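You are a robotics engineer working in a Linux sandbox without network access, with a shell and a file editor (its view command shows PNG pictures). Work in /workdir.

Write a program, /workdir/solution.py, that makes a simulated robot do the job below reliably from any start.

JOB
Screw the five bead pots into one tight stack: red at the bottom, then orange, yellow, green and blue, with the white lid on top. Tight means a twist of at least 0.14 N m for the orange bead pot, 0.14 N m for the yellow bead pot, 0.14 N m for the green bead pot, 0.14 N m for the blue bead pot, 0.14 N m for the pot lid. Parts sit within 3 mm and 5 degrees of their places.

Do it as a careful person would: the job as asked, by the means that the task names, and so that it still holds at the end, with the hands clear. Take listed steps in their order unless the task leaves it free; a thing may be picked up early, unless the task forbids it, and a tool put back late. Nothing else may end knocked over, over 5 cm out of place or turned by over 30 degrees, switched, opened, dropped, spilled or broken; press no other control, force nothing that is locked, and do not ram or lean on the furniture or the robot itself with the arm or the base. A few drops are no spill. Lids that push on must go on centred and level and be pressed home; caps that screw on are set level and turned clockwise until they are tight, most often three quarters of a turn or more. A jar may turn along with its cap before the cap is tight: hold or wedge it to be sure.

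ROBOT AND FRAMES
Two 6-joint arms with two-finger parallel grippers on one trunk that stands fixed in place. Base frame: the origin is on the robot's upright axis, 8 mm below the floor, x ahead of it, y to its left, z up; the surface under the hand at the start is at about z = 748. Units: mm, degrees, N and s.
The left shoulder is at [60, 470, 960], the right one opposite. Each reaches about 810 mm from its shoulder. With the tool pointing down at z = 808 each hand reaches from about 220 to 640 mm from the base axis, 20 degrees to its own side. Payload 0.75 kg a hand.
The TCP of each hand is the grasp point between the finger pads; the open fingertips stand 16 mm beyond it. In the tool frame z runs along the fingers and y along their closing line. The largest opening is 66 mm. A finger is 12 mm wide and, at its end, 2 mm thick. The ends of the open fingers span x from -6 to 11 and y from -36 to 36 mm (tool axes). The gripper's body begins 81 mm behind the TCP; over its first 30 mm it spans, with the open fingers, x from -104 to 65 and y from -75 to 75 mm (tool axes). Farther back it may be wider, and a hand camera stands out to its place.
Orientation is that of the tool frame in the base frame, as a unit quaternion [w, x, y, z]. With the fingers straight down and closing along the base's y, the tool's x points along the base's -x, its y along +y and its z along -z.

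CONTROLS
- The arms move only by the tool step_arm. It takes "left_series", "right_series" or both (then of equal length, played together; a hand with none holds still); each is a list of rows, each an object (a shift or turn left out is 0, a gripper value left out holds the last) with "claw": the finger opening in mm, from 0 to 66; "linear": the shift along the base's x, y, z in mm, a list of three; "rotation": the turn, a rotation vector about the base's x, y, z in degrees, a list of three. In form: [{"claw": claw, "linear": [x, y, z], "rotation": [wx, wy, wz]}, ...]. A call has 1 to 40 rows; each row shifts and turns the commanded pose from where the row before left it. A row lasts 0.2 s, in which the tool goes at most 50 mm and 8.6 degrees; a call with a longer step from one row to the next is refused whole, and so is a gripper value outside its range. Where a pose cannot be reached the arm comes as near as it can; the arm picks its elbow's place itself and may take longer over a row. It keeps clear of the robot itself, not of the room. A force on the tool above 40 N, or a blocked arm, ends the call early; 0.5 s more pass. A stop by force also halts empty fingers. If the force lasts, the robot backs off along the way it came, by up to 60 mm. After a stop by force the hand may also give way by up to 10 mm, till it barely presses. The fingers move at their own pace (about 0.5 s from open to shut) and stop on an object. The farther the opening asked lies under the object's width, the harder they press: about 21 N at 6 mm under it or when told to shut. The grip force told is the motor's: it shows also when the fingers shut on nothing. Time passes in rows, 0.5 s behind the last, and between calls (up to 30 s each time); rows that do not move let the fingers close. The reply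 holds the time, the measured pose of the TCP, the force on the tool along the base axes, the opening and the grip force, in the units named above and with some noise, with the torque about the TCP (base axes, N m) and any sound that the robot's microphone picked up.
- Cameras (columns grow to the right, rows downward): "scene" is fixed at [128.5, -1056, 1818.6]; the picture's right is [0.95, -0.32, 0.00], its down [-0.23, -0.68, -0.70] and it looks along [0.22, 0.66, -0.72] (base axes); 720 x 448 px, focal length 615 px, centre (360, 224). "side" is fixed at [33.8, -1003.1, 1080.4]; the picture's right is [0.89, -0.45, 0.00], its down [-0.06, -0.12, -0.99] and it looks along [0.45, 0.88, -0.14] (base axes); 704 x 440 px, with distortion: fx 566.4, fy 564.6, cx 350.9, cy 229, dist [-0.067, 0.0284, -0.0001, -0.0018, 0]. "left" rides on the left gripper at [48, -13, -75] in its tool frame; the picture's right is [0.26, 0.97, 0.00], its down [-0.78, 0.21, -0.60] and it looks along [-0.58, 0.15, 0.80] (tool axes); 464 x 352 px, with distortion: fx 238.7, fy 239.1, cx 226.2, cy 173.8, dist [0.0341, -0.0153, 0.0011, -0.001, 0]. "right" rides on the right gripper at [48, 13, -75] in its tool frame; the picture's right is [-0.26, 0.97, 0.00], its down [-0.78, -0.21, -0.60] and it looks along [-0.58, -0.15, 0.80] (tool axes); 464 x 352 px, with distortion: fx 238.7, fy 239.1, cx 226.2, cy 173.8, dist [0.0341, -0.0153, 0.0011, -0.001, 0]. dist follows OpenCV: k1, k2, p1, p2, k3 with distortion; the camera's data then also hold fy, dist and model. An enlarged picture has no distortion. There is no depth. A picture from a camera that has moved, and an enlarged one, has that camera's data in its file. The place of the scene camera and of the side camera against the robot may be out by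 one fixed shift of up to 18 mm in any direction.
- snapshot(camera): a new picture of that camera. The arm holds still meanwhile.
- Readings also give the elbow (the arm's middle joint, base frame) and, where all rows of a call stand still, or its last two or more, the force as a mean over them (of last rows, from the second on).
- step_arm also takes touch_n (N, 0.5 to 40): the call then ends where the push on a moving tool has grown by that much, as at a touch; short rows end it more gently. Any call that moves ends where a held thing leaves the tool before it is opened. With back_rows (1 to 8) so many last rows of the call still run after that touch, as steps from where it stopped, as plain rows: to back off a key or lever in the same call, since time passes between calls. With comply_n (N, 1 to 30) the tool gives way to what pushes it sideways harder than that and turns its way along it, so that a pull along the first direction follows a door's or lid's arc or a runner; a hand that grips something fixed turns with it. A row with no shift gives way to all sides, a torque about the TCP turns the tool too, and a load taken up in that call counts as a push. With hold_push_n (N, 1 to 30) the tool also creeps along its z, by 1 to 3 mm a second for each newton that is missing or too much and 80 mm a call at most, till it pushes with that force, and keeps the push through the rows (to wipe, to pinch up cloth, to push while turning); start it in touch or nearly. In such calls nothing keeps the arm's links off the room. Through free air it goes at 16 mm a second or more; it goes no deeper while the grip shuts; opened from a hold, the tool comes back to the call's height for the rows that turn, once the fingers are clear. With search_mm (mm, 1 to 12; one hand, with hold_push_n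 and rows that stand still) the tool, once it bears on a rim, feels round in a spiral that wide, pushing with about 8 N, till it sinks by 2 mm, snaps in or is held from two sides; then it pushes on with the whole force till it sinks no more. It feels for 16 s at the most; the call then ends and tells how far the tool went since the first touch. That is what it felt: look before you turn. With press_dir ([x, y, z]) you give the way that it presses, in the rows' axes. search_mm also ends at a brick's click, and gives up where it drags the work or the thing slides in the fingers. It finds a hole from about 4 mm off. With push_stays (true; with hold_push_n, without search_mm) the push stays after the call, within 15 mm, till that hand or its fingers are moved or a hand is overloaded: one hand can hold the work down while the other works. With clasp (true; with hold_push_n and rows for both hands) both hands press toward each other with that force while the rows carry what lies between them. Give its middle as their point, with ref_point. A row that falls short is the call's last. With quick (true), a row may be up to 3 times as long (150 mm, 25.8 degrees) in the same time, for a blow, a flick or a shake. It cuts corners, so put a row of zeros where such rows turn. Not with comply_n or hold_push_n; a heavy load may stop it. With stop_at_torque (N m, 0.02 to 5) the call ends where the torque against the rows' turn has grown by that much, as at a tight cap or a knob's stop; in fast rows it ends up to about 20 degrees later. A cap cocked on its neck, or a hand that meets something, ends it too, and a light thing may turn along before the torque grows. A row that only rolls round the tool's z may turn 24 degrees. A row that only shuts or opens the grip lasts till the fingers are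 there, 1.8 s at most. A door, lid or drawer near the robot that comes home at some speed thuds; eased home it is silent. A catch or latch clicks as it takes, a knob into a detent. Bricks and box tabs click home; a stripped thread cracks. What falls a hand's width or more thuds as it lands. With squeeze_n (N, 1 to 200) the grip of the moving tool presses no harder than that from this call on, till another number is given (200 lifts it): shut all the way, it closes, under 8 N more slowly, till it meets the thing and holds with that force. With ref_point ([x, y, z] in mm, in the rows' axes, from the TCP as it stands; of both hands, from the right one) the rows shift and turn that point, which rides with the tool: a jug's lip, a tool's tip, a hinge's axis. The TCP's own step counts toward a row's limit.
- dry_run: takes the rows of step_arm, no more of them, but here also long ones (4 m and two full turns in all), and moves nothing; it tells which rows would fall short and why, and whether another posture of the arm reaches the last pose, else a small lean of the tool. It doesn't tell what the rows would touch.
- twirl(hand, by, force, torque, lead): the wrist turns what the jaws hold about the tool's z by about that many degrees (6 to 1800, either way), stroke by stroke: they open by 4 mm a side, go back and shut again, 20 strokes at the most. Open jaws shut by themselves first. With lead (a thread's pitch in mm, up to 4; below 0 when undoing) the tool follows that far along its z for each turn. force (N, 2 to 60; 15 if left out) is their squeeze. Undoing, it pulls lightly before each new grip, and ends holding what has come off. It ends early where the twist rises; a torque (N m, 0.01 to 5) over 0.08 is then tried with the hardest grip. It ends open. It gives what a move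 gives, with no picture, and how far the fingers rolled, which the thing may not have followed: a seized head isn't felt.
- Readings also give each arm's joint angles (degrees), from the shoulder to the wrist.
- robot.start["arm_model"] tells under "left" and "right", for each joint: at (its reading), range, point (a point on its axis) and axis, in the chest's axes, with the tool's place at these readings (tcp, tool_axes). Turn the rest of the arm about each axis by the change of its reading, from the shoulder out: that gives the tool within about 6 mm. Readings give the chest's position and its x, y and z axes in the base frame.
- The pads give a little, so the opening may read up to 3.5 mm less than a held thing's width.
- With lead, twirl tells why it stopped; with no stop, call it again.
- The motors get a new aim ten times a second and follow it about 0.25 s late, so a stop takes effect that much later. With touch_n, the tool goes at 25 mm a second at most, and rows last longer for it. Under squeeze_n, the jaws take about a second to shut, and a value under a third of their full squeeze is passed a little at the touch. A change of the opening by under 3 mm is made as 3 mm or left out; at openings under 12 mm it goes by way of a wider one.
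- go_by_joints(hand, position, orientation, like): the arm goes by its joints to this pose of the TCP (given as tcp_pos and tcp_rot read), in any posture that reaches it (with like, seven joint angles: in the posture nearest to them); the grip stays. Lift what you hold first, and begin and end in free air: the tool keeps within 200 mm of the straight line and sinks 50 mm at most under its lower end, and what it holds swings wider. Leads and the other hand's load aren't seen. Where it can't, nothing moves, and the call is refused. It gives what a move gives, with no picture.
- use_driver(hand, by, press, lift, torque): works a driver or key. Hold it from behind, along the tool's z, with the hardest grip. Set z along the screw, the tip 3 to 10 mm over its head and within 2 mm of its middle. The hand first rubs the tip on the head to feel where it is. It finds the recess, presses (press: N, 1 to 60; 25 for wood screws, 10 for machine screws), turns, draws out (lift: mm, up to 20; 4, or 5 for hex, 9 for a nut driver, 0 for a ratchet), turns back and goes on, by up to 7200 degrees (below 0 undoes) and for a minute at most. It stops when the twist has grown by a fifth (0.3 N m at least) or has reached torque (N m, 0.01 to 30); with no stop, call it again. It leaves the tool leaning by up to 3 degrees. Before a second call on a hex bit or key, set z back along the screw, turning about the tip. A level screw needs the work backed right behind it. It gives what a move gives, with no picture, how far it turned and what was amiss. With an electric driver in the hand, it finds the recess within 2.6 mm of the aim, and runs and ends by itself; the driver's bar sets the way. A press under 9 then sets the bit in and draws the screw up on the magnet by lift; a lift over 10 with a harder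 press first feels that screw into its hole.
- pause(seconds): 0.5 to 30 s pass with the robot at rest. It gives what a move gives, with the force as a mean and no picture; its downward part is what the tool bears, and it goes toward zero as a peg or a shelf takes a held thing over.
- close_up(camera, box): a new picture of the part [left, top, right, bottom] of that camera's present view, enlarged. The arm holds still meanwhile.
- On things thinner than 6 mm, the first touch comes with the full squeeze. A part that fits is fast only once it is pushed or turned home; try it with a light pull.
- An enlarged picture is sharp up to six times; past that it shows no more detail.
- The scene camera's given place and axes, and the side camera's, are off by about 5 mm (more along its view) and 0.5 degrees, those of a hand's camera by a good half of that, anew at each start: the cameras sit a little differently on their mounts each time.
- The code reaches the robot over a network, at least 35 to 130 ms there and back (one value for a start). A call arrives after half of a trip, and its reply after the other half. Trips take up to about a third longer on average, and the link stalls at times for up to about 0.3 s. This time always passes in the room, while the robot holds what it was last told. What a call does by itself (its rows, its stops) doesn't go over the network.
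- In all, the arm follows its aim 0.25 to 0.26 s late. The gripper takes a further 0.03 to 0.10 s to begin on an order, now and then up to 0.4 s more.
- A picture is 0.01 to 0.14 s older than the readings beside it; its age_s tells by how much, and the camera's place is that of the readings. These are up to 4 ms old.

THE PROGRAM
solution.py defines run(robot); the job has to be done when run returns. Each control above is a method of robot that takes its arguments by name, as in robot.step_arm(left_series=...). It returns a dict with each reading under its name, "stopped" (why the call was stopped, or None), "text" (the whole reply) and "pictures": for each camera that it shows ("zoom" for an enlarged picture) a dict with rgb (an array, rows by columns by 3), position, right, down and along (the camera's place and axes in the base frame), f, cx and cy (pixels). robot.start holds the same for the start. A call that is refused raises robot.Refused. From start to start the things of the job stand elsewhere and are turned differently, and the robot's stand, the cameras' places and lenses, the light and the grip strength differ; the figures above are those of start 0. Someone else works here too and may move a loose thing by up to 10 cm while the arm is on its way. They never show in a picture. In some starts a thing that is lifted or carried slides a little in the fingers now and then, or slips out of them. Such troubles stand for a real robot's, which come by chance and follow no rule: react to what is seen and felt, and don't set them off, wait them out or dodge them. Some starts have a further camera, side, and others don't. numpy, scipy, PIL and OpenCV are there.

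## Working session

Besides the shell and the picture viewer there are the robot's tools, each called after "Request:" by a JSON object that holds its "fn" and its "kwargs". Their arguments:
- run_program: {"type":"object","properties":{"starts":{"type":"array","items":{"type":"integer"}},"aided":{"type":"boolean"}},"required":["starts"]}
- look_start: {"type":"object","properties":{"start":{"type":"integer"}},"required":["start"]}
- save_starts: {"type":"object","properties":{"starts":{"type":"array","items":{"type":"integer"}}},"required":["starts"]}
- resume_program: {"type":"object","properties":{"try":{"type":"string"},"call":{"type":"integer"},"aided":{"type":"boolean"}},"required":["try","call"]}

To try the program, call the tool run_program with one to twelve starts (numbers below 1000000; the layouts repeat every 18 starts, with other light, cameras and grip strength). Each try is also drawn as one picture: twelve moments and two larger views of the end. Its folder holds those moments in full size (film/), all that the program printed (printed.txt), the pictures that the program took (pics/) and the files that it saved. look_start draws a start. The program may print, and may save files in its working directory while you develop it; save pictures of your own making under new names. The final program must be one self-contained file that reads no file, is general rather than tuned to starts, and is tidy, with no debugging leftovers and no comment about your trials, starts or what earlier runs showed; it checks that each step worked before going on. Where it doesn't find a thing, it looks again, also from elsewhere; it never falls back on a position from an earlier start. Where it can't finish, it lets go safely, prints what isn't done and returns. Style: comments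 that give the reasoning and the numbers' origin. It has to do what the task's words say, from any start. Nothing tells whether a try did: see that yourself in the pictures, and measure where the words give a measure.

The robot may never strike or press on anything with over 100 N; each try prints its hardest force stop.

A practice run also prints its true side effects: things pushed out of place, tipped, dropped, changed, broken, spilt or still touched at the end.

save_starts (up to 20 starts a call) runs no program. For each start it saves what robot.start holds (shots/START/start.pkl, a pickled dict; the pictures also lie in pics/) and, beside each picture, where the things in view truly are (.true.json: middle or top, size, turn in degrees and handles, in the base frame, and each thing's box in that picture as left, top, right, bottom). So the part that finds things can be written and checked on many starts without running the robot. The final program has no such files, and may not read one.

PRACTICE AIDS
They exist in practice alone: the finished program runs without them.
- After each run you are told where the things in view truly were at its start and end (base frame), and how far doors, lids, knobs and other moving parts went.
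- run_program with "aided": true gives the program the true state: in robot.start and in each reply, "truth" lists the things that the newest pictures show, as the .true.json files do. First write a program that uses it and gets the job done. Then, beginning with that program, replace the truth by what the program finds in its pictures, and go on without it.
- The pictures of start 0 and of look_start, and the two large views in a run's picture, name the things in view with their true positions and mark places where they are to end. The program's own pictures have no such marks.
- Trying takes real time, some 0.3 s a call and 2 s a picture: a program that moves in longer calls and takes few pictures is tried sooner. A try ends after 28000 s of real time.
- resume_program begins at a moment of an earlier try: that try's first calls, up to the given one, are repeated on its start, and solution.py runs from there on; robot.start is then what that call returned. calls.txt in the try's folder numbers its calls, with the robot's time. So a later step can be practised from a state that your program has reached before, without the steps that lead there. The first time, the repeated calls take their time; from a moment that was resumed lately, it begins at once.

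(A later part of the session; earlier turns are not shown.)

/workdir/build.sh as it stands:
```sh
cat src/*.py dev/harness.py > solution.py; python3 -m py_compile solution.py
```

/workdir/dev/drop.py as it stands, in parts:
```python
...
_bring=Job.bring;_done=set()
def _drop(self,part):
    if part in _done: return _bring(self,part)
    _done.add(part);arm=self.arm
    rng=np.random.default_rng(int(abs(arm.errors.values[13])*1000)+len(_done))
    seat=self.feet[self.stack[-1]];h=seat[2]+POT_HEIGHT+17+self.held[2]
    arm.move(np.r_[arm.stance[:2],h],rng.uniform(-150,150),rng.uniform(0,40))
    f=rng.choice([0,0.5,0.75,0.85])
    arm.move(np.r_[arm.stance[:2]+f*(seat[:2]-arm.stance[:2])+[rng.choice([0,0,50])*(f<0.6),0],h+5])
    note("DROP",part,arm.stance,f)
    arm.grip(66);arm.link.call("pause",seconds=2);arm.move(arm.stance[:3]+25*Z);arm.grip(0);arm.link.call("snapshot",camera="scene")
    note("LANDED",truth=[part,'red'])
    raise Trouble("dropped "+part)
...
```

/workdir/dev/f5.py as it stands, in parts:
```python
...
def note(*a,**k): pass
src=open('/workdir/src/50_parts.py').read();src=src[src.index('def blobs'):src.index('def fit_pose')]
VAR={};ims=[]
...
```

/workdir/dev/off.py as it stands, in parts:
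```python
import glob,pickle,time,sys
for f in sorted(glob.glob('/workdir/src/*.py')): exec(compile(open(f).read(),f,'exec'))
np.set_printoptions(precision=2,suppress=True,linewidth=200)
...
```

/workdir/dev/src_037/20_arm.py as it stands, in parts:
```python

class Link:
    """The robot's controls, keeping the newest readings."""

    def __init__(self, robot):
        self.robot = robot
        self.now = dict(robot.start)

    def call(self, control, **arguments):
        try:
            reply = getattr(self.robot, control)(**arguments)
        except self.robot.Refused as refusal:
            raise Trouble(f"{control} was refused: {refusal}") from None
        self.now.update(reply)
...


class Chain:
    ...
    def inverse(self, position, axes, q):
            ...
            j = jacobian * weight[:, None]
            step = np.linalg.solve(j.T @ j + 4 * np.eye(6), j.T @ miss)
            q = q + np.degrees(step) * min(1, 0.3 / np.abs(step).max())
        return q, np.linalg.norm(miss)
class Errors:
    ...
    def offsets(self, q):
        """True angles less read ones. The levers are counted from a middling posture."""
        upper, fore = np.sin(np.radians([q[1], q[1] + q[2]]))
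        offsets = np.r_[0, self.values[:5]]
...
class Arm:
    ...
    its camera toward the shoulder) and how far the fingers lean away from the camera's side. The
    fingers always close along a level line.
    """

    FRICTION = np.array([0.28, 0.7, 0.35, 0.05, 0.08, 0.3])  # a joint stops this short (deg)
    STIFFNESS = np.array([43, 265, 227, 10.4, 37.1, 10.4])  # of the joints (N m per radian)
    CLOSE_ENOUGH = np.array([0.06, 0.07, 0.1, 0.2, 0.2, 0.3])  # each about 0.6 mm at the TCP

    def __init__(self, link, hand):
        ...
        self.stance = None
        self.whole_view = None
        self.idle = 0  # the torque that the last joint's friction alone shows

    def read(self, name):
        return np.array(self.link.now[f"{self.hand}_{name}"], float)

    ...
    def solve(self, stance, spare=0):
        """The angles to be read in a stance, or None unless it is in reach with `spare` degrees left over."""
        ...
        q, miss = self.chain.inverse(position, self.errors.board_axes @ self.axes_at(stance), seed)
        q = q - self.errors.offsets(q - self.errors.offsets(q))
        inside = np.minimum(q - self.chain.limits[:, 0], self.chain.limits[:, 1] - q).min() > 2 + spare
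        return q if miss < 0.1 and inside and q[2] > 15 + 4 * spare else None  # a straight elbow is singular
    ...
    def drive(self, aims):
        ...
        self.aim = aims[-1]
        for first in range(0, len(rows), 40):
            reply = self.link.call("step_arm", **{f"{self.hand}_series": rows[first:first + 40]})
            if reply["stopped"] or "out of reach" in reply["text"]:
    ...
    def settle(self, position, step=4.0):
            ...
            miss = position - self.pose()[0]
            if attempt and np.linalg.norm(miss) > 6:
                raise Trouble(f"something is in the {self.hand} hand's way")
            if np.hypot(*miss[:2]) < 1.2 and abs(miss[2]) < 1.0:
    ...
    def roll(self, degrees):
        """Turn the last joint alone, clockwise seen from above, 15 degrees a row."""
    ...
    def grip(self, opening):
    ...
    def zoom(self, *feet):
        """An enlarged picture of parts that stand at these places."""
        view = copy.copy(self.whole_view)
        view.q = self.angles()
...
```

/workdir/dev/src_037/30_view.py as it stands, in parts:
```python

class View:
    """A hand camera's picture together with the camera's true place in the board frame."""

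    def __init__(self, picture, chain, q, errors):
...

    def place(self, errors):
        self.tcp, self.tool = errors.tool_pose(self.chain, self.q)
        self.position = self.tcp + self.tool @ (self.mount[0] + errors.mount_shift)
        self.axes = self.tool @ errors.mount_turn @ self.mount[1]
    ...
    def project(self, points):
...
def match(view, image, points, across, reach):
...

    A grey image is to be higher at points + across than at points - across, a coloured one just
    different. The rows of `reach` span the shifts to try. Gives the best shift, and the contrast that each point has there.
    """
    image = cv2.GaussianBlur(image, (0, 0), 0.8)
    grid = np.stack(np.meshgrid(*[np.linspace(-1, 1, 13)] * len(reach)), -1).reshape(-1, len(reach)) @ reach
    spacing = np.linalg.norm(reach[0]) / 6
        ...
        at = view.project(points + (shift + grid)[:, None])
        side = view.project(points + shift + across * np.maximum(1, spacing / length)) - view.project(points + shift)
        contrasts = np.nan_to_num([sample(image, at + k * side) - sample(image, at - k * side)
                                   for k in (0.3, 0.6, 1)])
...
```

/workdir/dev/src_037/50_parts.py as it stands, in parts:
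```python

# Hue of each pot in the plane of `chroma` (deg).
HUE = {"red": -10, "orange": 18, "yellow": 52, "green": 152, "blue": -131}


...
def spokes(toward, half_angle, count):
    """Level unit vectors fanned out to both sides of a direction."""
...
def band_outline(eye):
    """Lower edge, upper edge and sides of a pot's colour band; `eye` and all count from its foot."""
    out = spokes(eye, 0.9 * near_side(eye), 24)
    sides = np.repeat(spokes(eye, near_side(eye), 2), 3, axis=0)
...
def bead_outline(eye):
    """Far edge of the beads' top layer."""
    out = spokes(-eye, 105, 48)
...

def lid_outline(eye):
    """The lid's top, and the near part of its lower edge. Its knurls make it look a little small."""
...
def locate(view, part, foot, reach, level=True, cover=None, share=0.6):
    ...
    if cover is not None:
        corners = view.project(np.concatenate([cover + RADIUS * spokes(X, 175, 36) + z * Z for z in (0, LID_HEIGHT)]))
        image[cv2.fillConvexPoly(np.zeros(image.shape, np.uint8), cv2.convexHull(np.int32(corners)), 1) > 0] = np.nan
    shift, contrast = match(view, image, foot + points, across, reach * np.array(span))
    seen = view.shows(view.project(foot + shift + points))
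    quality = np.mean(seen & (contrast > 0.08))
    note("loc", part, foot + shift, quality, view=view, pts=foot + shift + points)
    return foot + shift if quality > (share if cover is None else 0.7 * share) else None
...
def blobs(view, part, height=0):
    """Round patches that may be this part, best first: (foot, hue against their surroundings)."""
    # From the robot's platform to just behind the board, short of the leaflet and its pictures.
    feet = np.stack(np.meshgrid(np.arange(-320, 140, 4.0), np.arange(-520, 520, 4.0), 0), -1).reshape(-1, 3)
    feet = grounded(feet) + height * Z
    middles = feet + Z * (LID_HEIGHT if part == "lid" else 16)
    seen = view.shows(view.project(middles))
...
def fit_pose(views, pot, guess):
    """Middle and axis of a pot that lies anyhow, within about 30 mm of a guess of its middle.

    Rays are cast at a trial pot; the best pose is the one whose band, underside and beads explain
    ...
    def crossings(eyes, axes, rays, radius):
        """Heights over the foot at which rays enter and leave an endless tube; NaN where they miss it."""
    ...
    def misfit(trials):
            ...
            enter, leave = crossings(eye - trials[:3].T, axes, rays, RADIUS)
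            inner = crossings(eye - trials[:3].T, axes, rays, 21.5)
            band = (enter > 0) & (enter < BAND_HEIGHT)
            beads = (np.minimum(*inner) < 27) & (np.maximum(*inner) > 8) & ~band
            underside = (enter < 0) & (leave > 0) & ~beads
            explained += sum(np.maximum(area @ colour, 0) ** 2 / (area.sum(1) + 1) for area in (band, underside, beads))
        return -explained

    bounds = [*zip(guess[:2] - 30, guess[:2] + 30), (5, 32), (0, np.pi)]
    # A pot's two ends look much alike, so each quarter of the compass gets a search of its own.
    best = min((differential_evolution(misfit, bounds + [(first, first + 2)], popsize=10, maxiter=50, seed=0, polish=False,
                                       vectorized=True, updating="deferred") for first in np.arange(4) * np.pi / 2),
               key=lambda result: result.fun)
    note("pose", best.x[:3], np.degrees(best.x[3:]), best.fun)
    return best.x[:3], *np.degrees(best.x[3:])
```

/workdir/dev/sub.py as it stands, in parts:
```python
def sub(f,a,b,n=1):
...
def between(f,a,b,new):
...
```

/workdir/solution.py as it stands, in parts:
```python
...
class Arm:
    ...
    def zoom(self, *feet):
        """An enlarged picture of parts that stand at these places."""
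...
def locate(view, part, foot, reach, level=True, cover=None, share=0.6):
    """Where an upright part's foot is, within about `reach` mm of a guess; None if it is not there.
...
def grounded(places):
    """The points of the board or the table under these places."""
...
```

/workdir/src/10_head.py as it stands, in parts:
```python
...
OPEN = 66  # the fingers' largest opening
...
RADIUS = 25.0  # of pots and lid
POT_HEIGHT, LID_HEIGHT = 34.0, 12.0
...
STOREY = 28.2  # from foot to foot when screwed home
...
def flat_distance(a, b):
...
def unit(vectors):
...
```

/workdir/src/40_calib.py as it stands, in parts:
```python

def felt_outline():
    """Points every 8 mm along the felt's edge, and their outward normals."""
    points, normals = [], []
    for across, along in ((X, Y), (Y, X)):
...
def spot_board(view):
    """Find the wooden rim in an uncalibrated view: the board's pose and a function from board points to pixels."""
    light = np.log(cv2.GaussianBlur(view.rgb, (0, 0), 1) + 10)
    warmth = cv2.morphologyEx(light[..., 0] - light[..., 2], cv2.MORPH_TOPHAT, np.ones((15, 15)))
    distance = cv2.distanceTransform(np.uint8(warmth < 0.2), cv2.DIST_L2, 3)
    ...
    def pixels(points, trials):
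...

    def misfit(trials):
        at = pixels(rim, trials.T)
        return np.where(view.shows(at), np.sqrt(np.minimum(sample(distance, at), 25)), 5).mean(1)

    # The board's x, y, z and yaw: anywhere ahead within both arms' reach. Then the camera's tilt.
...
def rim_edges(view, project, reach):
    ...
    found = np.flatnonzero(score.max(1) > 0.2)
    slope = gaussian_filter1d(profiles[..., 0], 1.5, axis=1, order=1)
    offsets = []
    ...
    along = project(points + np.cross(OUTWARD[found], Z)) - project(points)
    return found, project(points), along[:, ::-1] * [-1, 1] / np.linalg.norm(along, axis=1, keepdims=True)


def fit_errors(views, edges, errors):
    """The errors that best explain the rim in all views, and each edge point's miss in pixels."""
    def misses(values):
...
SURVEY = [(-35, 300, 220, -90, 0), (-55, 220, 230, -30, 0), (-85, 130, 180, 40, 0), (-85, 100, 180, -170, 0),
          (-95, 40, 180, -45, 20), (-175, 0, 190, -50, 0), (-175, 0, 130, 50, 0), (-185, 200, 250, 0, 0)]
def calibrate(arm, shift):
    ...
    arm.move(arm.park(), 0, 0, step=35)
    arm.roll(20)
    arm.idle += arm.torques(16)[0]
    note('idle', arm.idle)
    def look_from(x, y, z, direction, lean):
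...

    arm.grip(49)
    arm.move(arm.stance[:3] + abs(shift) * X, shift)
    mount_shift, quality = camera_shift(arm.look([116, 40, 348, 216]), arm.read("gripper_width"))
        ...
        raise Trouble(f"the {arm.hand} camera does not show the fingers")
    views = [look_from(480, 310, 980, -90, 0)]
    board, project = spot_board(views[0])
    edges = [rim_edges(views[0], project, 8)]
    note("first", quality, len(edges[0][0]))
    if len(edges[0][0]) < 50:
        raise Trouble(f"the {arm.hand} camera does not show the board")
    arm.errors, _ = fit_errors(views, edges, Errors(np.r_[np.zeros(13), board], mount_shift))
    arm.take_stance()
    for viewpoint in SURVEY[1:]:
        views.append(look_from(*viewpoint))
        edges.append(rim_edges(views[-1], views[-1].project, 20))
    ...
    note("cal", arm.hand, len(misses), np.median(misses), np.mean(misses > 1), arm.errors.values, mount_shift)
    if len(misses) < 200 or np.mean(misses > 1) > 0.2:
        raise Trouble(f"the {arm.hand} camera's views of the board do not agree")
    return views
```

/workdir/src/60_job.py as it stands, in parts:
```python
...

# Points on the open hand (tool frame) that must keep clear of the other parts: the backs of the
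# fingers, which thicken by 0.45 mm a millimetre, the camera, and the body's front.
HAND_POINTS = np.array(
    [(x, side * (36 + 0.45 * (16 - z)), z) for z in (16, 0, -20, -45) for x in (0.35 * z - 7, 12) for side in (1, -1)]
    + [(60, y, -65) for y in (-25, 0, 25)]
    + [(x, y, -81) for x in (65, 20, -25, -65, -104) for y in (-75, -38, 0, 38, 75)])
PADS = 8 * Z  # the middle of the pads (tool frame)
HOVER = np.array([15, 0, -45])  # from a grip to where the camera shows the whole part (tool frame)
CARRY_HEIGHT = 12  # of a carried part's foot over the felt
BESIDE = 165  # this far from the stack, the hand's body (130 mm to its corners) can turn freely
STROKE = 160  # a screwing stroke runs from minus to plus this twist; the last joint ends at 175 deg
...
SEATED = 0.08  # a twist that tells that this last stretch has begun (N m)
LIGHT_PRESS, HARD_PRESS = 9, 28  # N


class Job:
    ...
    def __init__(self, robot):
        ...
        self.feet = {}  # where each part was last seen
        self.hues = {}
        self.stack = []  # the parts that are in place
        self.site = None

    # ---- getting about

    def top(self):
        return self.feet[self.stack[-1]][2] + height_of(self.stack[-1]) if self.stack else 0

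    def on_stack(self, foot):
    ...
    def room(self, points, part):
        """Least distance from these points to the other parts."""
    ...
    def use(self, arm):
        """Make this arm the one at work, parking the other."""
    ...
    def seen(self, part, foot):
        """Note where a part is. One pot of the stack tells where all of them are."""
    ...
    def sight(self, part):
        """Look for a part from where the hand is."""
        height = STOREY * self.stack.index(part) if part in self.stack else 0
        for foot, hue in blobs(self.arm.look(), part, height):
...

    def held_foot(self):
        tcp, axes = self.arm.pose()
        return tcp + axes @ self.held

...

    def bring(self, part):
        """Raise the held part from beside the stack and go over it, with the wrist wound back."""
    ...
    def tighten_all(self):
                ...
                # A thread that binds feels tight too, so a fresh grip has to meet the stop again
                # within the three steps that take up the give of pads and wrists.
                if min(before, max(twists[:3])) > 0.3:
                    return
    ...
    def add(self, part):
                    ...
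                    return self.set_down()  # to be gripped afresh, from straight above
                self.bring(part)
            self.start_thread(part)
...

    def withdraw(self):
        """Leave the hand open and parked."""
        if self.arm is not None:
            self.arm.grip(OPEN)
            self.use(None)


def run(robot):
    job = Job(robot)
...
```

```bash
cd /workdir && python3 - <<'EOF'
import glob
for f in sorted(glob.glob('/workdir/src/*.py')):
    s=open(f).read().strip('\n')
    open(f,'w').write(('' if '10_' in f else '\n\n')+s+'\n')
exec(open('/workdir/dev/sub.py').read())
# --- arm
sub('20_arm.py','''

class Link:''','''

# --------------------------------------------------------------------------------------------- the arms

class Link:''')
sub('20_arm.py','''            step = np.linalg.solve(j.T @ j + 4 * np.eye(6), j.T @ miss)
''','''            step = np.linalg.solve(j.T @ j + 4 * np.eye(6), j.T @ miss)  # damped, for poses out of reach
''')
sub('20_arm.py','''        """True angles less read ones. The levers are counted from a middling posture."""
''','''        """True angles less read ones. The weight's levers are counted from a middling posture."""
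''')
sub('20_arm.py','''    fingers always close along a level line.
    """

    FRICTION''','''    fingers always close along a level line.

    The joints are soft and stick, so each is aimed past its goal by its sag and its friction.
    """

    # The robot's own figures, from how far the joints' readings trail their commands.
    FRICTION''')
sub('20_arm.py','''        self.whole_view = None
''','''        self.whole_view = None  # the last picture that was not enlarged
''')
sub('20_arm.py','''    def read(self, name):
        return np.array(self.link.now[f"{self.hand}_{name}"], float)''','''    def read(self, reading):
        return np.array(self.link.now[f"{self.hand}_{reading}"], float)''')
sub('20_arm.py','''        q = q - self.errors.offsets(q - self.errors.offsets(q))
''','''        q = q - self.errors.offsets(q - self.errors.offsets(q))  # from true angles back to read ones
''')
sub('20_arm.py','''        for first in range(0, len(rows), 40):
''','''        for first in range(0, len(rows), 40):  # the most that a call takes
''')
sub('20_arm.py','''            if attempt and np.linalg.norm(miss) > 6:
''','''            if attempt and np.linalg.norm(miss) > 6:  # more than sticking joints explain
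''')
sub('20_arm.py','''        """An enlarged picture of parts that stand at these places."""
''','''        """An enlarged picture of parts that stand at these places, with 7 mm to spare round them."""
''')

# --- view
sub('30_view.py','''

class View:''','''

# ------------------------------------------------------------------------------------------ the cameras

class View:''')
sub('30_view.py','''    def place(self, errors):
''','''    def place(self, errors):
        """Work out where hand and camera truly were, given the arm's errors."""
''')
between('30_view.py','    A grey image is to be higher','    image = cv2.GaussianBlur','''    A grey image is to be higher at points + across than at points - across, a coloured one just
    different; pixels that are NaN do not count. The rows of `reach` span the shifts to try, on a
    grid that is refined down to 0.1 mm. Gives the best shift and each point's contrast there.
    """
''')
sub('30_view.py','''        side = view.project(points + shift + across * np.maximum(1, spacing / length)) - view.project(points + shift)
''','''        wide = across * np.maximum(1, spacing / length)  # so that no edge slips through the grid
        side = view.project(points + shift + wide) - view.project(points + shift)
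''')

# --- calibration
sub('40_calib.py','''

def felt_outline''','''

# ------------------------------------------------------------------------------------------ calibration

def felt_outline''')
sub('40_calib.py','''    """Find the wooden rim in an uncalibrated view: the board's pose and a function from board points to pixels."""
    light = np.log(cv2.GaussianBlur(view.rgb, (0, 0), 1) + 10)
''','''    """Find the board in an uncalibrated view: its pose, and a function from its points to pixels."""
    # The wooden rim is a strip under 15 pixels wide with a fifth more red to blue than beside it.
    light = np.log(cv2.GaussianBlur(view.rgb, (0, 0), 1) + 10)
''')
sub('40_calib.py','''    def misfit(trials):
        at = pixels(rim, trials.T)
''','''    def misfit(trials):
        """Distance to the nearest wood; capped, as the fingers hide some of the rim."""
        at = pixels(rim, trials.T)
''')
sub('40_calib.py','''    slope = gaussian_filter1d(''','''    # The edge itself is where red rises most steeply; a parabola places it between the samples.
    slope = gaussian_filter1d(''')
sub('40_calib.py','''    return found, project(points), along[:, ::-1] * [-1, 1] / np.linalg.norm(along, axis=1, keepdims=True)''','''    return found, project(points), unit(along)[:, ::-1] * [-1, 1]''')
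sub('40_calib.py','''    arm.roll(20)
    arm.idle''','''    arm.roll(20)  # in free air, the way that screwing goes
    arm.idle''')
sub('40_calib.py','''    arm.grip(49)
''','''    arm.grip(49)  # as on a pot; the box below then holds both fingertips
''')
sub('40_calib.py','''    views = [look_from(480, 310, 980, -90, 0)]
''','''    views = [look_from(480, 310, 980, -90, 0)]  # across all that lies ahead of the robot
''')
sub('40_calib.py','''    if len(edges[0][0]) < 50:
''','''    if len(edges[0][0]) < 50:  # a good quarter of the outline's points
''')
sub('40_calib.py','''    for viewpoint in SURVEY[1:]:
''','''    for viewpoint in SURVEY[1:]:  # each fit tells where to look for the rim in the next view
''')
sub('40_calib.py','''    if len(misses) < 200 or np.mean(misses > 1) > 0.2:
''','''    if len(misses) < 200 or np.mean(misses > 1) > 0.2:  # a true edge is good to a fraction of a pixel
''')

# --- parts
sub('50_parts.py','''

# Hue of each pot''','''

# ------------------------------------------------------------------------------------- seeing the parts

# Hue of each pot''')
sub('50_parts.py','''    """Lower edge, upper edge and sides of a pot's colour band; `eye` and all count from its foot."""
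''','''    """Lower edge, upper edge and sides of a pot's colour band, for `match`; all counted from its foot."""
''')
between('50_parts.py','''    """Far edge of the beads' top layer."""''','def lid_outline','''    """Far edge of the beads' top layer: a ring of 4.8 mm beads along the wall, 25 mm up."""
    out = spokes(-eye, 105, 48)
    middles = 19.25 * out + 25 * Z
    off = unit(np.cross(np.cross(Z, out), eye - middles))
    return middles + 2.4 * off, -1.8 * off


''')
sub('50_parts.py','''        corners = view.project(np.concatenate([cover + RADIUS * spokes(X, 175, 36) + z * Z for z in (0, LID_HEIGHT)]))
        image[cv2.fillConvexPoly(np.zeros(image.shape, np.uint8), cv2.convexHull(np.int32(corners)), 1) > 0] = np.nan
''','''        wall = np.concatenate([cover + RADIUS * spokes(X, 175, 36) + z * Z for z in (0, LID_HEIGHT)])
        hidden = cv2.convexHull(np.int32(view.project(wall)))
        image[cv2.fillConvexPoly(np.zeros(image.shape, np.uint8), hidden, 1) > 0] = np.nan
''')
sub('50_parts.py','''    quality = np.mean(seen & (contrast > 0.08))
''','''    quality = np.mean(seen & (contrast > 0.08))  # a step of 8 % stands out of the cameras' grain
''')
sub('50_parts.py','''    """Round patches that may be this part, best first: (foot, hue against their surroundings)."""
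''','''    """Round patches that may be this part, best first: (foot, hue against their surroundings).

    Each place is scored by how far a disc within the part's outline exceeds a ring outside it.
    """
''')
sub('50_parts.py','''    return found



def fit_pose''','''    return found


def fit_pose''')
sub('50_parts.py','''    """Middle and axis of a pot that lies anyhow, within about 30 mm of a guess of its middle.
''','''    """Middle, tilt and direction of tilt of a fallen pot, within about 30 mm of a guess of its middle.
''')
sub('50_parts.py','''            inner = crossings(eye - trials[:3].T, axes, rays, 21.5)
''','''            inner = crossings(eye - trials[:3].T, axes, rays, 21.5)  # the beads fill it from 8 to 27 mm up
''')
sub('50_parts.py','''            explained += sum(np.maximum(area @ colour, 0) ** 2 / (area.sum(1) + 1) for area in (band, underside, beads))
''','''            explained += sum(np.maximum(area @ colour, 0) ** 2 / (area.sum(1) + 1)
                             for area in (band, underside, beads))
''')
between('50_parts.py','    best = min((differential_evolution(misfit, bounds + ','    note("pose"','''    best = min((differential_evolution(misfit, bounds + [(first, first + 2)], popsize=10, maxiter=50, seed=0,
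                                       polish=False, vectorized=True, updating="deferred")
                for first in np.arange(4) * np.pi / 2), key=lambda result: result.fun)
''')
EOF
awk 'length>116 {print FILENAME": "FNR": "length": "$0}' src/*.py; cat src/10_head.py | head -50
```

```text
src/60_job.py: 8: 118:     [(x, side * (36 + 0.45 * (16 - z)), z) for z in (16, 0, -20, -45) for x in (0.35 * z - 7, 12) for side in (1, -1)]
src/60_job.py: 223: 121:             climb = grounded(rim)[..., 2].max() - self.feet[part][2]  # having slid down, it would catch the board's edge
src/60_job.py: 255: 118:         """The nearest free place where the hand fits as it is, from straight above, and at these twists and leans."""
src/60_job.py: 280: 121:         for first, arm, sign in itertools.product((min(tilt / 2, 25), 0, -20, -35), self.arms[::self.arm.side], (1, -1)):
src/60_job.py: 330: 152:             note("SEAT", part, None if seat is None else seat - self.feet[below], None if seat is None else self.feet[part] - seat, truth=[part, below])
src/60_job.py: 425: 118:             foot = locate(helper.zoom(foot, foot + STOREY * Z), "red", foot, 12, level=False, cover=foot + STOREY * Z)
src/60_job.py: 578: 118:     print(f"Not screwed tight in the stack: {', '.join(missing)}." if missing else "The stack is complete and tight.")
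"""Screw five bead pots and their lid into one tight stack.

1. The hands lie millimetres and degrees from their readings, and a thread catches only within
   2 mm. So each arm first calibrates itself on the edge of the board's felt, seen from eight sides.
2. The red pot is stood on the table where both hands reach it from straight above.
3. Each further part is found by its colour, gripped, seen in the fingers, set level on the stack,
   seen to be centred, and screwed down clockwise while the hand presses the stack on the table.
4. The table's friction cannot prove a thread tight. So at last the other hand holds the red pot
   and the lid is turned to its stop: that twist passes through all five threads.

A step that fails raises Trouble; the hand is then emptied, and the part is looked for afresh.
Units are mm, degrees, N and N m. Places are in the board's frame unless said otherwise: origin in
the middle of the felt, x away from the robot, z up. A part's "foot" is the middle of its underside.
"""
import copy
import itertools

import cv2
import numpy as np
from scipy.ndimage import gaussian_filter1d, uniform_filter1d
from scipy.optimize import differential_evolution, least_squares
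from scipy.spatial.transform import Rotation

X, Y, Z = np.eye(3)
TOOL_DOWN = np.diag([-1.0, 1.0, -1.0])
OPEN = 66  # the fingers' largest opening

POTS = ("red", "orange", "yellow", "green", "blue")
PARTS = POTS + ("lid",)

# The kit's shape, as measured in the hand cameras' pictures.
RADIUS = 25.0  # of pots and lid
POT_HEIGHT, LID_HEIGHT = 34.0, 12.0
BAND_HEIGHT = 10.0  # of the coloured ring round a pot's foot
STOREY = 28.2  # from foot to foot when screwed home
FELT_HALF = np.array([102.0, 272.0])
RIM_WIDTH = BOARD_HEIGHT = 8.0  # of the wood that shows round the felt


class Trouble(Exception):
    """A step did not work out."""


def name(part):
    return "lid" if part == "lid" else f"{part} pot"


def height_of(part):
    return LID_HEIGHT if part == "lid" else POT_HEIGHT
```

```bash
cd /workdir && python3 - <<'EOF'
exec(open('/workdir/dev/sub.py').read())
sub('10_head.py',"# The kit's shape, as measured in the hand cameras' pictures.","# The kit's own measures: the parts' outer sizes, and finer ones read from enlarged pictures.")
J='60_job.py'
between(J,'# Points on the open hand','PADS =','''# Points on the open hand (tool frame) that must keep clear of the other parts: the backs of the
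# fingers, which thicken by 0.45 mm a millimetre, the camera, and the front of the gripper's body.
HAND_POINTS = np.array(
    [(x, side * (36 + 0.45 * (16 - z)), z)
     for z in (16, 0, -20, -45) for x in (0.35 * z - 7, 12) for side in (1, -1)]
    + [(60, y, -65) for y in (-25, 0, 25)]
    + [(x, y, -81) for x in (65, 20, -25, -65, -104) for y in (-75, -38, 0, 38, 75)])
''')
sub(J,'''CARRY_HEIGHT = 12  # of a carried part's foot over the felt
''','''CARRY_HEIGHT = 12  # of a carried part's foot over the felt; from so low it would land upright
''')
sub(J,'''LIGHT_PRESS, HARD_PRESS = 9, 28  # N
''','''LIGHT_PRESS, HARD_PRESS = 9, 28  # N; the hard one holds 0.28 N m and stays under the 40 N force stop
''')
sub(J,'''        self.hues = {}
''','''        self.hues = {}  # each part's hue in this light
''')
sub(J,'''        self.site = None
''','''        self.site = None  # where the stack is to stand
''')
sub(J,'''    def top(self):
''','''    def top(self):
        """The height of the stack's upper rim."""
''')
sub(J,'''        """Look for a part from where the hand is."""
''','''        """Look for a part from where the hand is; True if it is seen."""
''')
sub(J,'''            climb = grounded(rim)[..., 2].max() - self.feet[part][2]  # having slid down, it would catch the board's edge
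            squeeze = max(8 - self.room(rim, part), 2 - self.room(hand, part), climb + CARRY_HEIGHT - corner[2], 0)
            return flat_distance(here, corner) + flat_distance(corner, there) + 5 * corner[2] + 50 * squeeze
''','''            # From the table it has to go high: if it slid down, it would catch the board's edge.
            climb = grounded(rim)[..., 2].max() - self.feet[part][2]
            lack = max(8 - self.room(rim, part), 2 - self.room(hand, part), climb + CARRY_HEIGHT - corner[2], 0)
            return flat_distance(here, corner) + flat_distance(corner, there) + 5 * corner[2] + 50 * lack
''')
sub(J,'''        """The nearest free place where the hand fits as it is, from straight above, and at these twists and leans."""
''','''        """The nearest free place where the hand fits as it is, upright, and at these twists and leans."""
''')
sub(J,'''        for first, arm, sign in itertools.product((min(tilt / 2, 25), 0, -20, -35), self.arms[::self.arm.side], (1, -1)):
''','''        leans = min(tilt / 2, 25), 0, -20, -35
        for first, arm, sign in itertools.product(leans, self.arms[::self.arm.side], (1, -1)):
''')
sub(J,'''            foot = locate(helper.zoom(foot, foot + STOREY * Z), "red", foot, 12, level=False, cover=foot + STOREY * Z)
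''','''            above = foot + STOREY * Z
            foot = locate(helper.zoom(foot, above), "red", foot, 12, level=False, cover=above)
''')
between(J,'    def withdraw','def run','''    def withdraw(self):
        """Leave the hands open and parked."""
        for arm in self.arms:
            arm.grip(OPEN)
        self.use(None)


''')
sub(J,'''    print(f"Not screwed tight in the stack: {', '.join(missing)}." if missing else "The stack is complete and tight.")
''','''    print(f"Not tight in the stack: {', '.join(missing)}." if missing else "The stack is complete and tight.")
''')
sub(J,'''                # within the three steps that take up the give of pads and wrists.
''','''                # within the three steps that take up the give of pads and wrists. 0.3 N m is twice
                # what the job asks, and more than a thread takes while it still turns.
''')
sub(J,'''    def held_foot(self):
''','''    def held_foot(self):
        """Where the held part's foot is now."""
''')
EOF
cat > final.sh <<'EOF'
cat src/*.py | grep -v '^ *note(' > solution.py; python3 -m py_compile solution.py
EOF
sh final.sh; grep -n "note\b" solution.py; awk 'length>116 {print FNR": "length": "$0}' solution.py; wc solution.py
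python3 - <<'EOF'
import ast,collections,re
s=open('/workdir/solution.py').read();t=ast.parse(s)
names=collections.Counter(re.findall(r'[A-Za-z_]\w*',s))
for n in ast.walk(t):
    if isinstance(n,(ast.FunctionDef,ast.ClassDef)) and names[n.name]<2: print('unused',n.name)
    if isinstance(n,ast.FunctionDef):
        st={x.id for x in ast.walk(n) if isinstance(x,ast.Name) and isinstance(x.ctx,ast.Store)}|{a.arg for a in n.args.args}
        ld={x.id for x in ast.walk(n) if isinstance(x,ast.Name) and isinstance(x.ctx,ast.Load)}
        if st-ld-{'_'}: print(n.name,st-ld-{'_'})
for n in t.body:
    if isinstance(n,ast.Assign):
        for x in ast.walk(n.targets[0]):
            if isinstance(x,ast.Name) and names[x.id]<2: print('unused',x.id)
EOF
```

```text
1309:        """After trouble, get the hand empty and clear, and note where to look for what it held."""
 1355  8784 68679 solution.py
unused run
bring {'part'}
```

```bash
cd /workdir && python3 - <<'EOF'
exec(open('/workdir/dev/sub.py').read())
sub('60_job.py','def bring(self, part):','def bring(self):')
sub('60_job.py','self.bring(part)','self.bring()')
s=open('/workdir/dev/drop.py').read().replace('def _drop(self,part):\n','def _drop(self):\n    part=self.part\n').replace('_bring(self,part)','_bring(self)')
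open('/workdir/dev/drop.py','w').write(s)
EOF
sh final.sh; cp -r src dev/src_039; tail -15 solution.py
```

```text
        """Leave the hands open and parked."""
        for arm in self.arms:
            arm.grip(OPEN)
        self.use(None)


def run(robot):
    job = Job(robot)
    for step in (job.work, job.withdraw):
        try:
            step()
        except Trouble as trouble:
            print(f"Gave up: {trouble}.")
    missing = [name(part) for part in PARTS if part not in job.stack]
    print(f"Not tight in the stack: {', '.join(missing)}." if missing else "The stack is complete and tight.")
```

Request:
{"fn": "run_program", "kwargs": {"starts": [24,25,26,27,28,29,30,31,32,33,34,35]}}

```text
start 24: the program ran to its end; ended at 1404 s after 1088 calls; force stops 0; side effects: none; picture: runs/039_start24/film.png
truly, at the start (base frame, mm): red bead pot middle [523.0, 2.0, 761.0], turned -86.0 degrees; orange bead pot middle [578.0, -195.0, 761.0], turned -86.0 degrees; yellow bead pot middle [485.0, 119.0, 761.0], turned -86.0 degrees; green bead pot middle [502.0, -120.0, 761.0], turned -86.0 degrees; blue bead pot middle [549.0, 204.0, 761.0], turned -86.0 degrees; pot lid middle [589.0, -69.0, 750.0], turned -86.0 degrees; bead pot board middle [523.0, 2.0, 740.0], turned -86.0 degrees
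truly, at the end (base frame, mm): red bead pot middle [318.0, -3.0, 753.0], turned 74.0 degrees; orange bead pot middle [318.0, -3.0, 781.0], turned 97.0 degrees; yellow bead pot middle [318.0, -3.0, 809.0], turned 128.0 degrees; green bead pot middle [318.0, -3.0, 838.0], turned -167.0 degrees; blue bead pot middle [318.0, -3.0, 866.0], turned 168.0 degrees; pot lid middle [318.0, -3.0, 883.0], turned -127.0 degrees
The stack is complete and tight.

start 25: the program ran to its end; ended at 1495 s after 1142 calls; force stops 0; side effects: none; picture: runs/039_start25/film.png
truly, at the start (base frame, mm): red bead pot middle [504.0, 18.0, 764.0], turned -85.0 degrees; orange bead pot middle [563.0, -177.0, 764.0], turned -85.0 degrees; yellow bead pot middle [463.0, 135.0, 764.0], turned -85.0 degrees; green bead pot middle [486.0, -104.0, 764.0], turned -85.0 degrees; blue bead pot middle [525.0, 221.0, 764.0], turned -85.0 degrees; pot lid middle [571.0, -51.0, 753.0], turned -85.0 degrees; bead pot board middle [504.0, 18.0, 743.0], turned -85.0 degrees
truly, at the end (base frame, mm): red bead pot middle [317.0, 7.0, 756.0], turned 155.0 degrees; orange bead pot middle [317.0, 7.0, 784.0], turned 173.0 degrees; yellow bead pot middle [317.0, 7.0, 812.0], turned 89.0 degrees; green bead pot middle [317.0, 7.0, 841.0], turned 162.0 degrees; blue bead pot middle [317.0, 7.0, 869.0], turned 136.0 degrees; pot lid middle [317.0, 7.0, 886.0], turned -149.0 degrees
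The stack is complete and tight.

start 26: the program ran to its end; ended at 1410 s after 1073 calls; force stops 0; side effects: none; picture: runs/039_start26/film.png
truly, at the start (base frame, mm): red bead pot middle [524.0, 18.0, 759.0], turned -89.0 degrees; orange bead pot middle [568.0, -182.0, 759.0], turned -89.0 degrees; yellow bead pot middle [491.0, 137.0, 759.0], turned -89.0 degrees; green bead pot middle [496.0, -103.0, 759.0], turned -89.0 degrees; blue bead pot middle [560.0, 218.0, 759.0], turned -89.0 degrees; pot lid middle [586.0, -56.0, 748.0], turned -89.0 degrees; bead pot board middle [524.0, 18.0, 738.0], turned -89.0 degrees
truly, at the end (base frame, mm): red bead pot middle [323.0, 3.0, 751.0], turned 116.0 degrees; orange bead pot middle [323.0, 3.0, 779.0], turned 142.0 degrees; yellow bead pot middle [323.0, 3.0, 807.0], turned 114.0 degrees; green bead pot middle [323.0, 3.0, 835.0], turned 173.0 degrees; blue bead pot middle [323.0, 3.0, 864.0], turned 144.0 degrees; pot lid middle [323.0, 3.0, 881.0], turned -144.0 degrees
The stack is complete and tight.

start 27: the program ran to its end; ended at 1947 s after 1548 calls; force stops 0; side effects: none; picture: runs/039_start27/film.png
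truly, at the start (base frame, mm): red bead pot middle [500.0, 7.0, 759.0], turned -95.0 degrees; orange bead pot middle [521.0, -196.0, 759.0], turned -95.0 degrees; yellow bead pot middle [481.0, 129.0, 759.0], turned -95.0 degrees; green bead pot middle [459.0, -110.0, 759.0], turned -95.0 degrees; blue bead pot middle [558.0, 202.0, 759.0], turned -95.0 degrees; pot lid middle [553.0, -74.0, 748.0], turned -95.0 degrees; bead pot board middle [500.0, 7.0, 738.0], turned -95.0 degrees
truly, at the end (base frame, mm): red bead pot middle [306.0, -11.0, 751.0], turned -165.0 degrees; orange bead pot middle [306.0, -11.0, 779.0], turned -138.0 degrees; yellow bead pot middle [306.0, -11.0, 808.0], turned -150.0 degrees; green bead pot middle [306.0, -11.0, 836.0], turned 14.0 degrees; blue bead pot middle [306.0, -11.0, 864.0], turned -50.0 degrees; pot lid middle [306.0, -11.0, 881.0], turned -128.0 degrees
Trying again: the threads do not come to their stop.
The stack is complete and tight.

start 28: the program ran to its end; ended at 2637 s after 1441 calls; force stops 0; side effects: none; picture: runs/039_start28/film.png
truly, at the start (base frame, mm): red bead pot middle [510.0, 38.0, 758.0], turned -88.0 degrees; orange bead pot middle [556.0, -161.0, 758.0], turned -88.0 degrees; yellow bead pot middle [477.0, 157.0, 758.0], turned -88.0 degrees; green bead pot middle [484.0, -83.0, 758.0], turned -88.0 degrees; blue bead pot middle [544.0, 239.0, 758.0], turned -88.0 degrees; pot lid middle [573.0, -35.0, 747.0], turned -88.0 degrees; brass rod middle [431.0, -860.0, 800.0], turned -90.0 degrees; brass rod middle [432.0, -908.0, 800.0], turned -90.0 degrees; slate foot middle [320.0, -908.0, 754.0], turned -90.0 degrees; rod block middle [432.0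, -908.0, 750.0], turned -90.0 degrees; sun catcher board middle [320.0, -908.0, 737.0], turned -90.0 degrees; brass rod middle [432.0, -956.0, 800.0], turned -90.0 degrees; bead pot board middle [510.0, 38.0, 737.0], turned -88.0 degrees
truly, at the end (base frame, mm): red bead pot middle [285.0, -7.0, 750.0], turned 94.0 degrees; orange bead pot middle [285.0, -7.0, 778.0], turned 117.0 degrees; yellow bead pot middle [285.0, -7.0, 806.0], turned 165.0 degrees; green bead pot middle [285.0, -7.0, 834.0], turned -76.0 degrees; blue bead pot middle [544.0, 239.0, 758.0], turned -88.0 degrees; pot lid middle [573.0, -35.0, 747.0], turned -88.0 degrees
Trying again: the green pot does not get tight.
Trying again: the green pot is nowhere to be seen.
Trying again: the green pot is nowhere to be seen.
Trying again: the green pot is nowhere to be seen.
Trying again: neither hand can get at the yellow pot.
Trying again: the green pot is nowhere to be seen.
Trying again: neither hand can get at the yellow pot.
Trying again: the green pot is nowhere to be seen.
Trying again: neither hand can get at the yellow pot.
Trying again: the green pot is nowhere to be seen.
Trying again: neither hand can get at the yellow pot.
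Trying again: the green pot is nowhere to be seen.
Gave up: too many attempts at the green pot.
Not tight in the stack: green pot, blue pot, lid.

start 29: the program ran to its end; ended at 1552 s after 1200 calls; force stops 0; side effects: none; picture: runs/039_start29/film.png
truly, at the start (base frame, mm): red bead pot middle [525.0, 28.0, 762.0], turned -87.0 degrees; orange bead pot middle [576.0, -170.0, 762.0], turned -87.0 degrees; yellow bead pot middle [489.0, 146.0, 762.0], turned -87.0 degrees; green bead pot middle [501.0, -94.0, 762.0], turned -87.0 degrees; blue bead pot middle [554.0, 229.0, 762.0], turned -87.0 degrees; pot lid middle [589.0, -44.0, 751.0], turned -87.0 degrees; bead pot board middle [525.0, 28.0, 741.0], turned -87.0 degrees
truly, at the end (base frame, mm): red bead pot middle [319.0, -12.0, 754.0], turned 35.0 degrees; orange bead pot middle [319.0, -12.0, 782.0], turned 62.0 degrees; yellow bead pot middle [319.0, -12.0, 810.0], turned 83.0 degrees; green bead pot middle [319.0, -12.0, 839.0], turned 132.0 degrees; blue bead pot middle [319.0, -12.0, 867.0], turned 113.0 degrees; pot lid middle [319.0, -12.0, 884.0], turned -138.0 degrees
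The stack is complete and tight.

start 30: the program ran to its end; ended at 1405 s after 1078 calls; force stops 0; side effects: none; picture: runs/039_start30/film.png
truly, at the start (base frame, mm): red bead pot middle [517.0, 10.0, 762.0], turned -87.0 degrees; orange bead pot middle [567.0, -188.0, 762.0], turned -87.0 degrees; yellow bead pot middle [480.0, 128.0, 762.0], turned -87.0 degrees; green bead pot middle [493.0, -112.0, 762.0], turned -87.0 degrees; blue bead pot middle [546.0, 212.0, 762.0], turned -87.0 degrees; pot lid middle [581.0, -62.0, 752.0], turned -87.0 degrees; bead pot board middle [517.0, 10.0, 742.0], turned -87.0 degrees
truly, at the end (base frame, mm): red bead pot middle [323.0, -15.0, 754.0], turned 13.0 degrees; orange bead pot middle [323.0, -15.0, 783.0], turned 36.0 degrees; yellow bead pot middle [323.0, -15.0, 811.0], turned 78.0 degrees; green bead pot middle [323.0, -15.0, 839.0], turned 160.0 degrees; blue bead pot middle [323.0, -15.0, 867.0], turned 148.0 degrees; pot lid middle [323.0, -15.0, 885.0], turned -129.0 degrees
The stack is complete and tight.

start 31: the program ran to its end; ended at 1494 s after 1113 calls; force stops 0; side effects: none; picture: runs/039_start31/film.png
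truly, at the start (base frame, mm): red bead pot middle [505.0, 42.0, 769.0], turned -87.0 degrees; orange bead pot middle [555.0, -156.0, 769.0], turned -87.0 degrees; yellow bead pot middle [469.0, 160.0, 769.0], turned -87.0 degrees; green bead pot middle [481.0, -80.0, 769.0], turned -87.0 degrees; blue bead pot middle [535.0, 243.0, 769.0], turned -87.0 degrees; pot lid middle [568.0, -30.0, 758.0], turned -87.0 degrees; bead pot board middle [505.0, 42.0, 748.0], turned -87.0 degrees
truly, at the end (base frame, mm): red bead pot middle [320.0, -9.0, 761.0], turned -174.0 degrees; orange bead pot middle [320.0, -9.0, 789.0], turned -152.0 degrees; yellow bead pot middle [320.0, -9.0, 818.0], turned 111.0 degrees; green bead pot middle [320.0, -9.0, 846.0], turned 162.0 degrees; blue bead pot middle [320.0, -9.0, 874.0], turned 141.0 degrees; pot lid middle [320.0, -9.0, 891.0], turned -141.0 degrees
The stack is complete and tight.

start 32: the program ran to its end; ended at 1396 s after 1063 calls; force stops 0; side effects: none; picture: runs/039_start32/film.png
truly, at the start (base frame, mm): red bead pot middle [541.0, -11.0, 767.0], turned -90.0 degrees; orange bead pot middle [580.0, -211.0, 767.0], turned -90.0 degrees; yellow bead pot middle [511.0, 109.0, 767.0], turned -90.0 degrees; green bead pot middle [511.0, -131.0, 767.0], turned -90.0 degrees; blue bead pot middle [581.0, 189.0, 767.0], turned -90.0 degrees; pot lid middle [601.0, -86.0, 756.0], turned -90.0 degrees; bead pot board middle [541.0, -11.0, 746.0], turned -90.0 degrees; pot stack leaflet middle [790.0, -89.0, 874.0], turned -94.0 degrees
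truly, at the end (base frame, mm): red bead pot middle [322.0, -22.0, 759.0], turned 92.0 degrees; orange bead pot middle [322.0, -22.0, 787.0], turned 86.0 degrees; yellow bead pot middle [322.0, -22.0, 815.0], turned 64.0 degrees; green bead pot middle [322.0, -22.0, 843.0], turned 136.0 degrees; blue bead pot middle [322.0, -22.0, 871.0], turned 113.0 degrees; pot lid middle [322.0, -22.0, 889.0], turned -164.0 degrees
The stack is complete and tight.

start 33: the program ran to its end; ended at 1726 s after 1284 calls; force stops 0; side effects: none; picture: runs/039_start33/film.png
truly, at the start (base frame, mm): red bead pot middle [507.0, 30.0, 761.0], turned -86.0 degrees; orange bead pot middle [562.0, -166.0, 761.0], turned -86.0 degrees; yellow bead pot middle [469.0, 148.0, 761.0], turned -86.0 degrees; green bead pot middle [486.0, -91.0, 761.0], turned -86.0 degrees; blue bead pot middle [533.0, 233.0, 761.0], turned -86.0 degrees; pot lid middle [573.0, -40.0, 750.0], turned -86.0 degrees; bead pot board middle [507.0, 30.0, 740.0], turned -86.0 degrees
truly, at the end (base frame, mm): red bead pot middle [315.0, -20.0, 753.0], turned 93.0 degrees; orange bead pot middle [315.0, -20.0, 781.0], turned 122.0 degrees; yellow bead pot middle [315.0, -20.0, 809.0], turned 108.0 degrees; green bead pot middle [315.0, -20.0, 838.0], turned 176.0 degrees; blue bead pot middle [315.0, -20.0, 866.0], turned -128.0 degrees; pot lid middle [315.0, -20.0, 883.0], turned 178.0 degrees
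Trying again: the green pot has slipped.
Trying again: the left arm: stopped in row 10 (left hand): the held thing left the tool; the commanded pose is now the measured one.
The stack is complete and tight.

start 34: the program ran to its end; ended at 1274 s after 1001 calls; force stops 0; side effects: none; picture: runs/039_start34/film.png
truly, at the start (base frame, mm): red bead pot middle [519.0, -18.0, 767.0], turned -90.0 degrees; orange bead pot middle [558.0, -218.0, 767.0], turned -90.0 degrees; yellow bead pot middle [490.0, 102.0, 767.0], turned -90.0 degrees; green bead pot middle [489.0, -138.0, 767.0], turned -90.0 degrees; blue bead pot middle [560.0, 182.0, 767.0], turned -90.0 degrees; pot lid middle [579.0, -93.0, 756.0], turned -90.0 degrees; bead pot board middle [519.0, -18.0, 746.0], turned -90.0 degrees
truly, at the end (base frame, mm): red bead pot middle [315.0, -4.0, 759.0], turned 52.0 degrees; orange bead pot middle [315.0, -4.0, 787.0], turned 49.0 degrees; yellow bead pot middle [315.0, -4.0, 815.0], turned 59.0 degrees; green bead pot middle [315.0, -4.0, 843.0], turned 145.0 degrees; blue bead pot middle [315.0, -4.0, 871.0], turned 150.0 degrees; pot lid middle [315.0, -4.0, 889.0], turned -129.0 degrees
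The stack is complete and tight.

start 35: the program ran to its end; ended at 1648 s after 1310 calls; force stops 0; side effects: none; picture: runs/039_start35/film.png
truly, at the start (base frame, mm): red bead pot middle [520.0, 26.0, 768.0], turned -87.0 degrees; orange bead pot middle [569.0, -172.0, 768.0], turned -87.0 degrees; yellow bead pot middle [485.0, 144.0, 768.0], turned -87.0 degrees; green bead pot middle [496.0, -95.0, 768.0], turned -87.0 degrees; blue bead pot middle [551.0, 227.0, 768.0], turned -87.0 degrees; pot lid middle [584.0, -46.0, 757.0], turned -87.0 degrees; brass rod middle [433.0, -872.0, 810.0], turned -91.0 degrees; brass rod middle [432.0, -920.0, 810.0], turned -91.0 degrees; slate foot middle [320.0, -919.0, 764.0], turned -91.0 degrees; rod block middle [432.0, -920.0, 760.0], turned -91.0 degrees; brass rod middle [431.0, -968.0, 810.0], turned -91.0 degrees; sun catcher board middle [320.0, -919.0, 747.0], turned -91.0 degrees; bead pot board middle [520.0, 26.0, 747.0], turned -87.0 degrees; top rail middle [220.0, -917.0, 766.0], turned -91.0 degrees
truly, at the end (base frame, mm): red bead pot middle [324.0, -3.0, 760.0], turned 11.0 degrees; orange bead pot middle [324.0, -3.0, 788.0], turned 35.0 degrees; yellow bead pot middle [324.0, -3.0, 816.0], turned -12.0 degrees; green bead pot middle [324.0, -3.0, 844.0], turned 55.0 degrees; blue bead pot middle [324.0, -3.0, 873.0], turned 81.0 degrees; pot lid middle [324.0, -3.0, 890.0], turned 158.0 degrees
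The stack is complete and tight.
```

View /workdir/runs/039_start28/film.png

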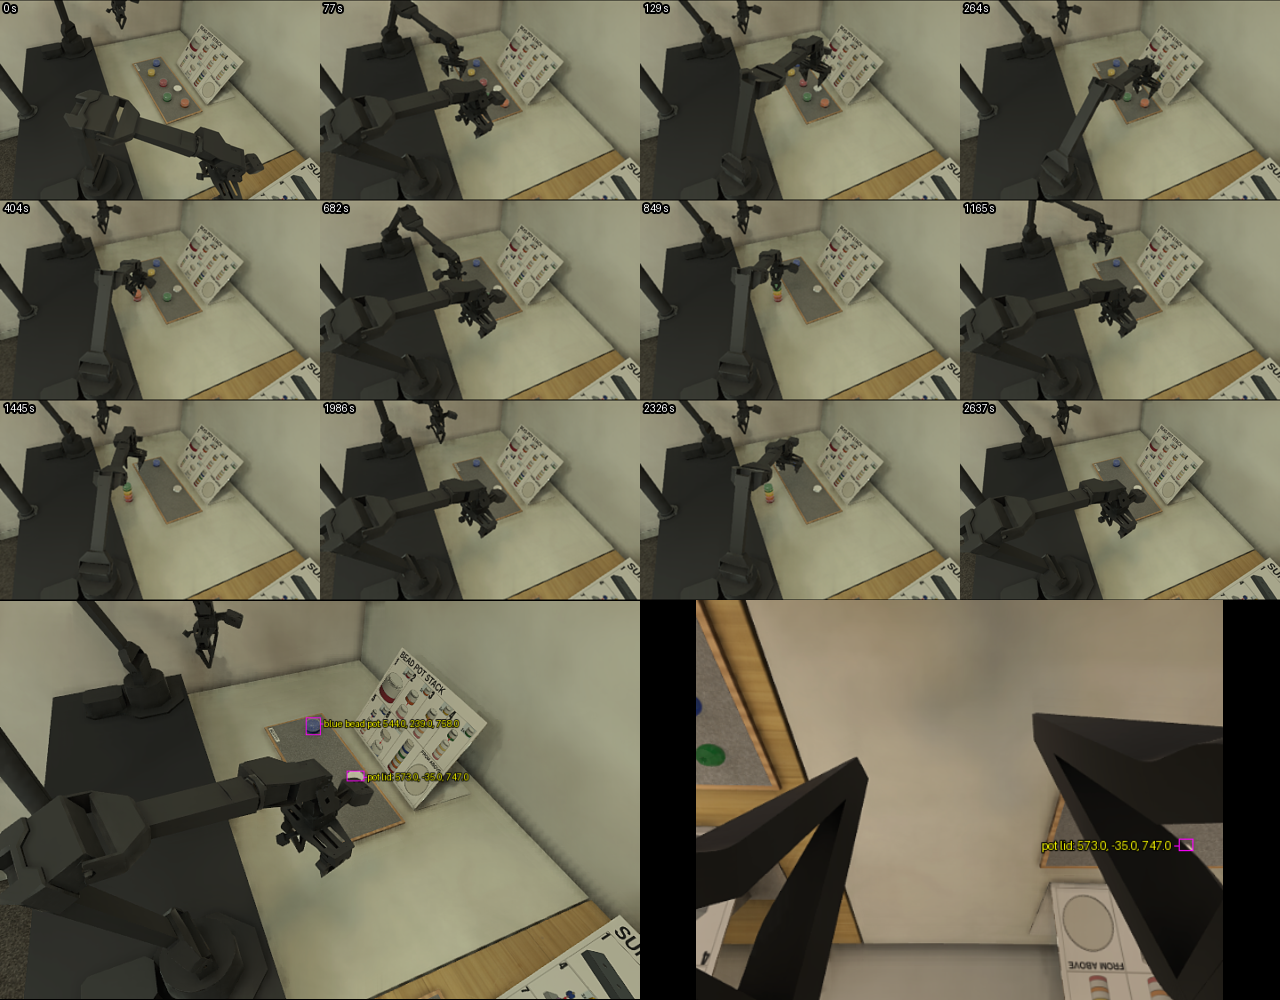

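```bash
cd /workdir && ls runs/039_start28 | head; ls runs/039_start28/pics | wc -l; sed -n 560,575p runs/039_start28/calls.txt | cut -c1-300
```

```text
calls.txt
film
film.png
pics
printed.txt
solution.py
402
560 771.6 s close_up
561 774.0 s step_arm
562 774.8 s go_by_joints
563 776.0 s step_arm
564 776.9 s go_by_joints
565 778.1 s step_arm
566 778.9 s go_by_joints
567 780.2 s step_arm
568 781.0 s go_by_joints
569 783.8 s step_arm
570 784.7 s go_by_joints
571 786.3 s step_arm
572 787.1 s step_arm
573 787.2 s close_up
574 789.0 s step_arm
575 789.9 s step_arm
```

```bash
cd /workdir && sh build.sh
```

```text
(no output)
```

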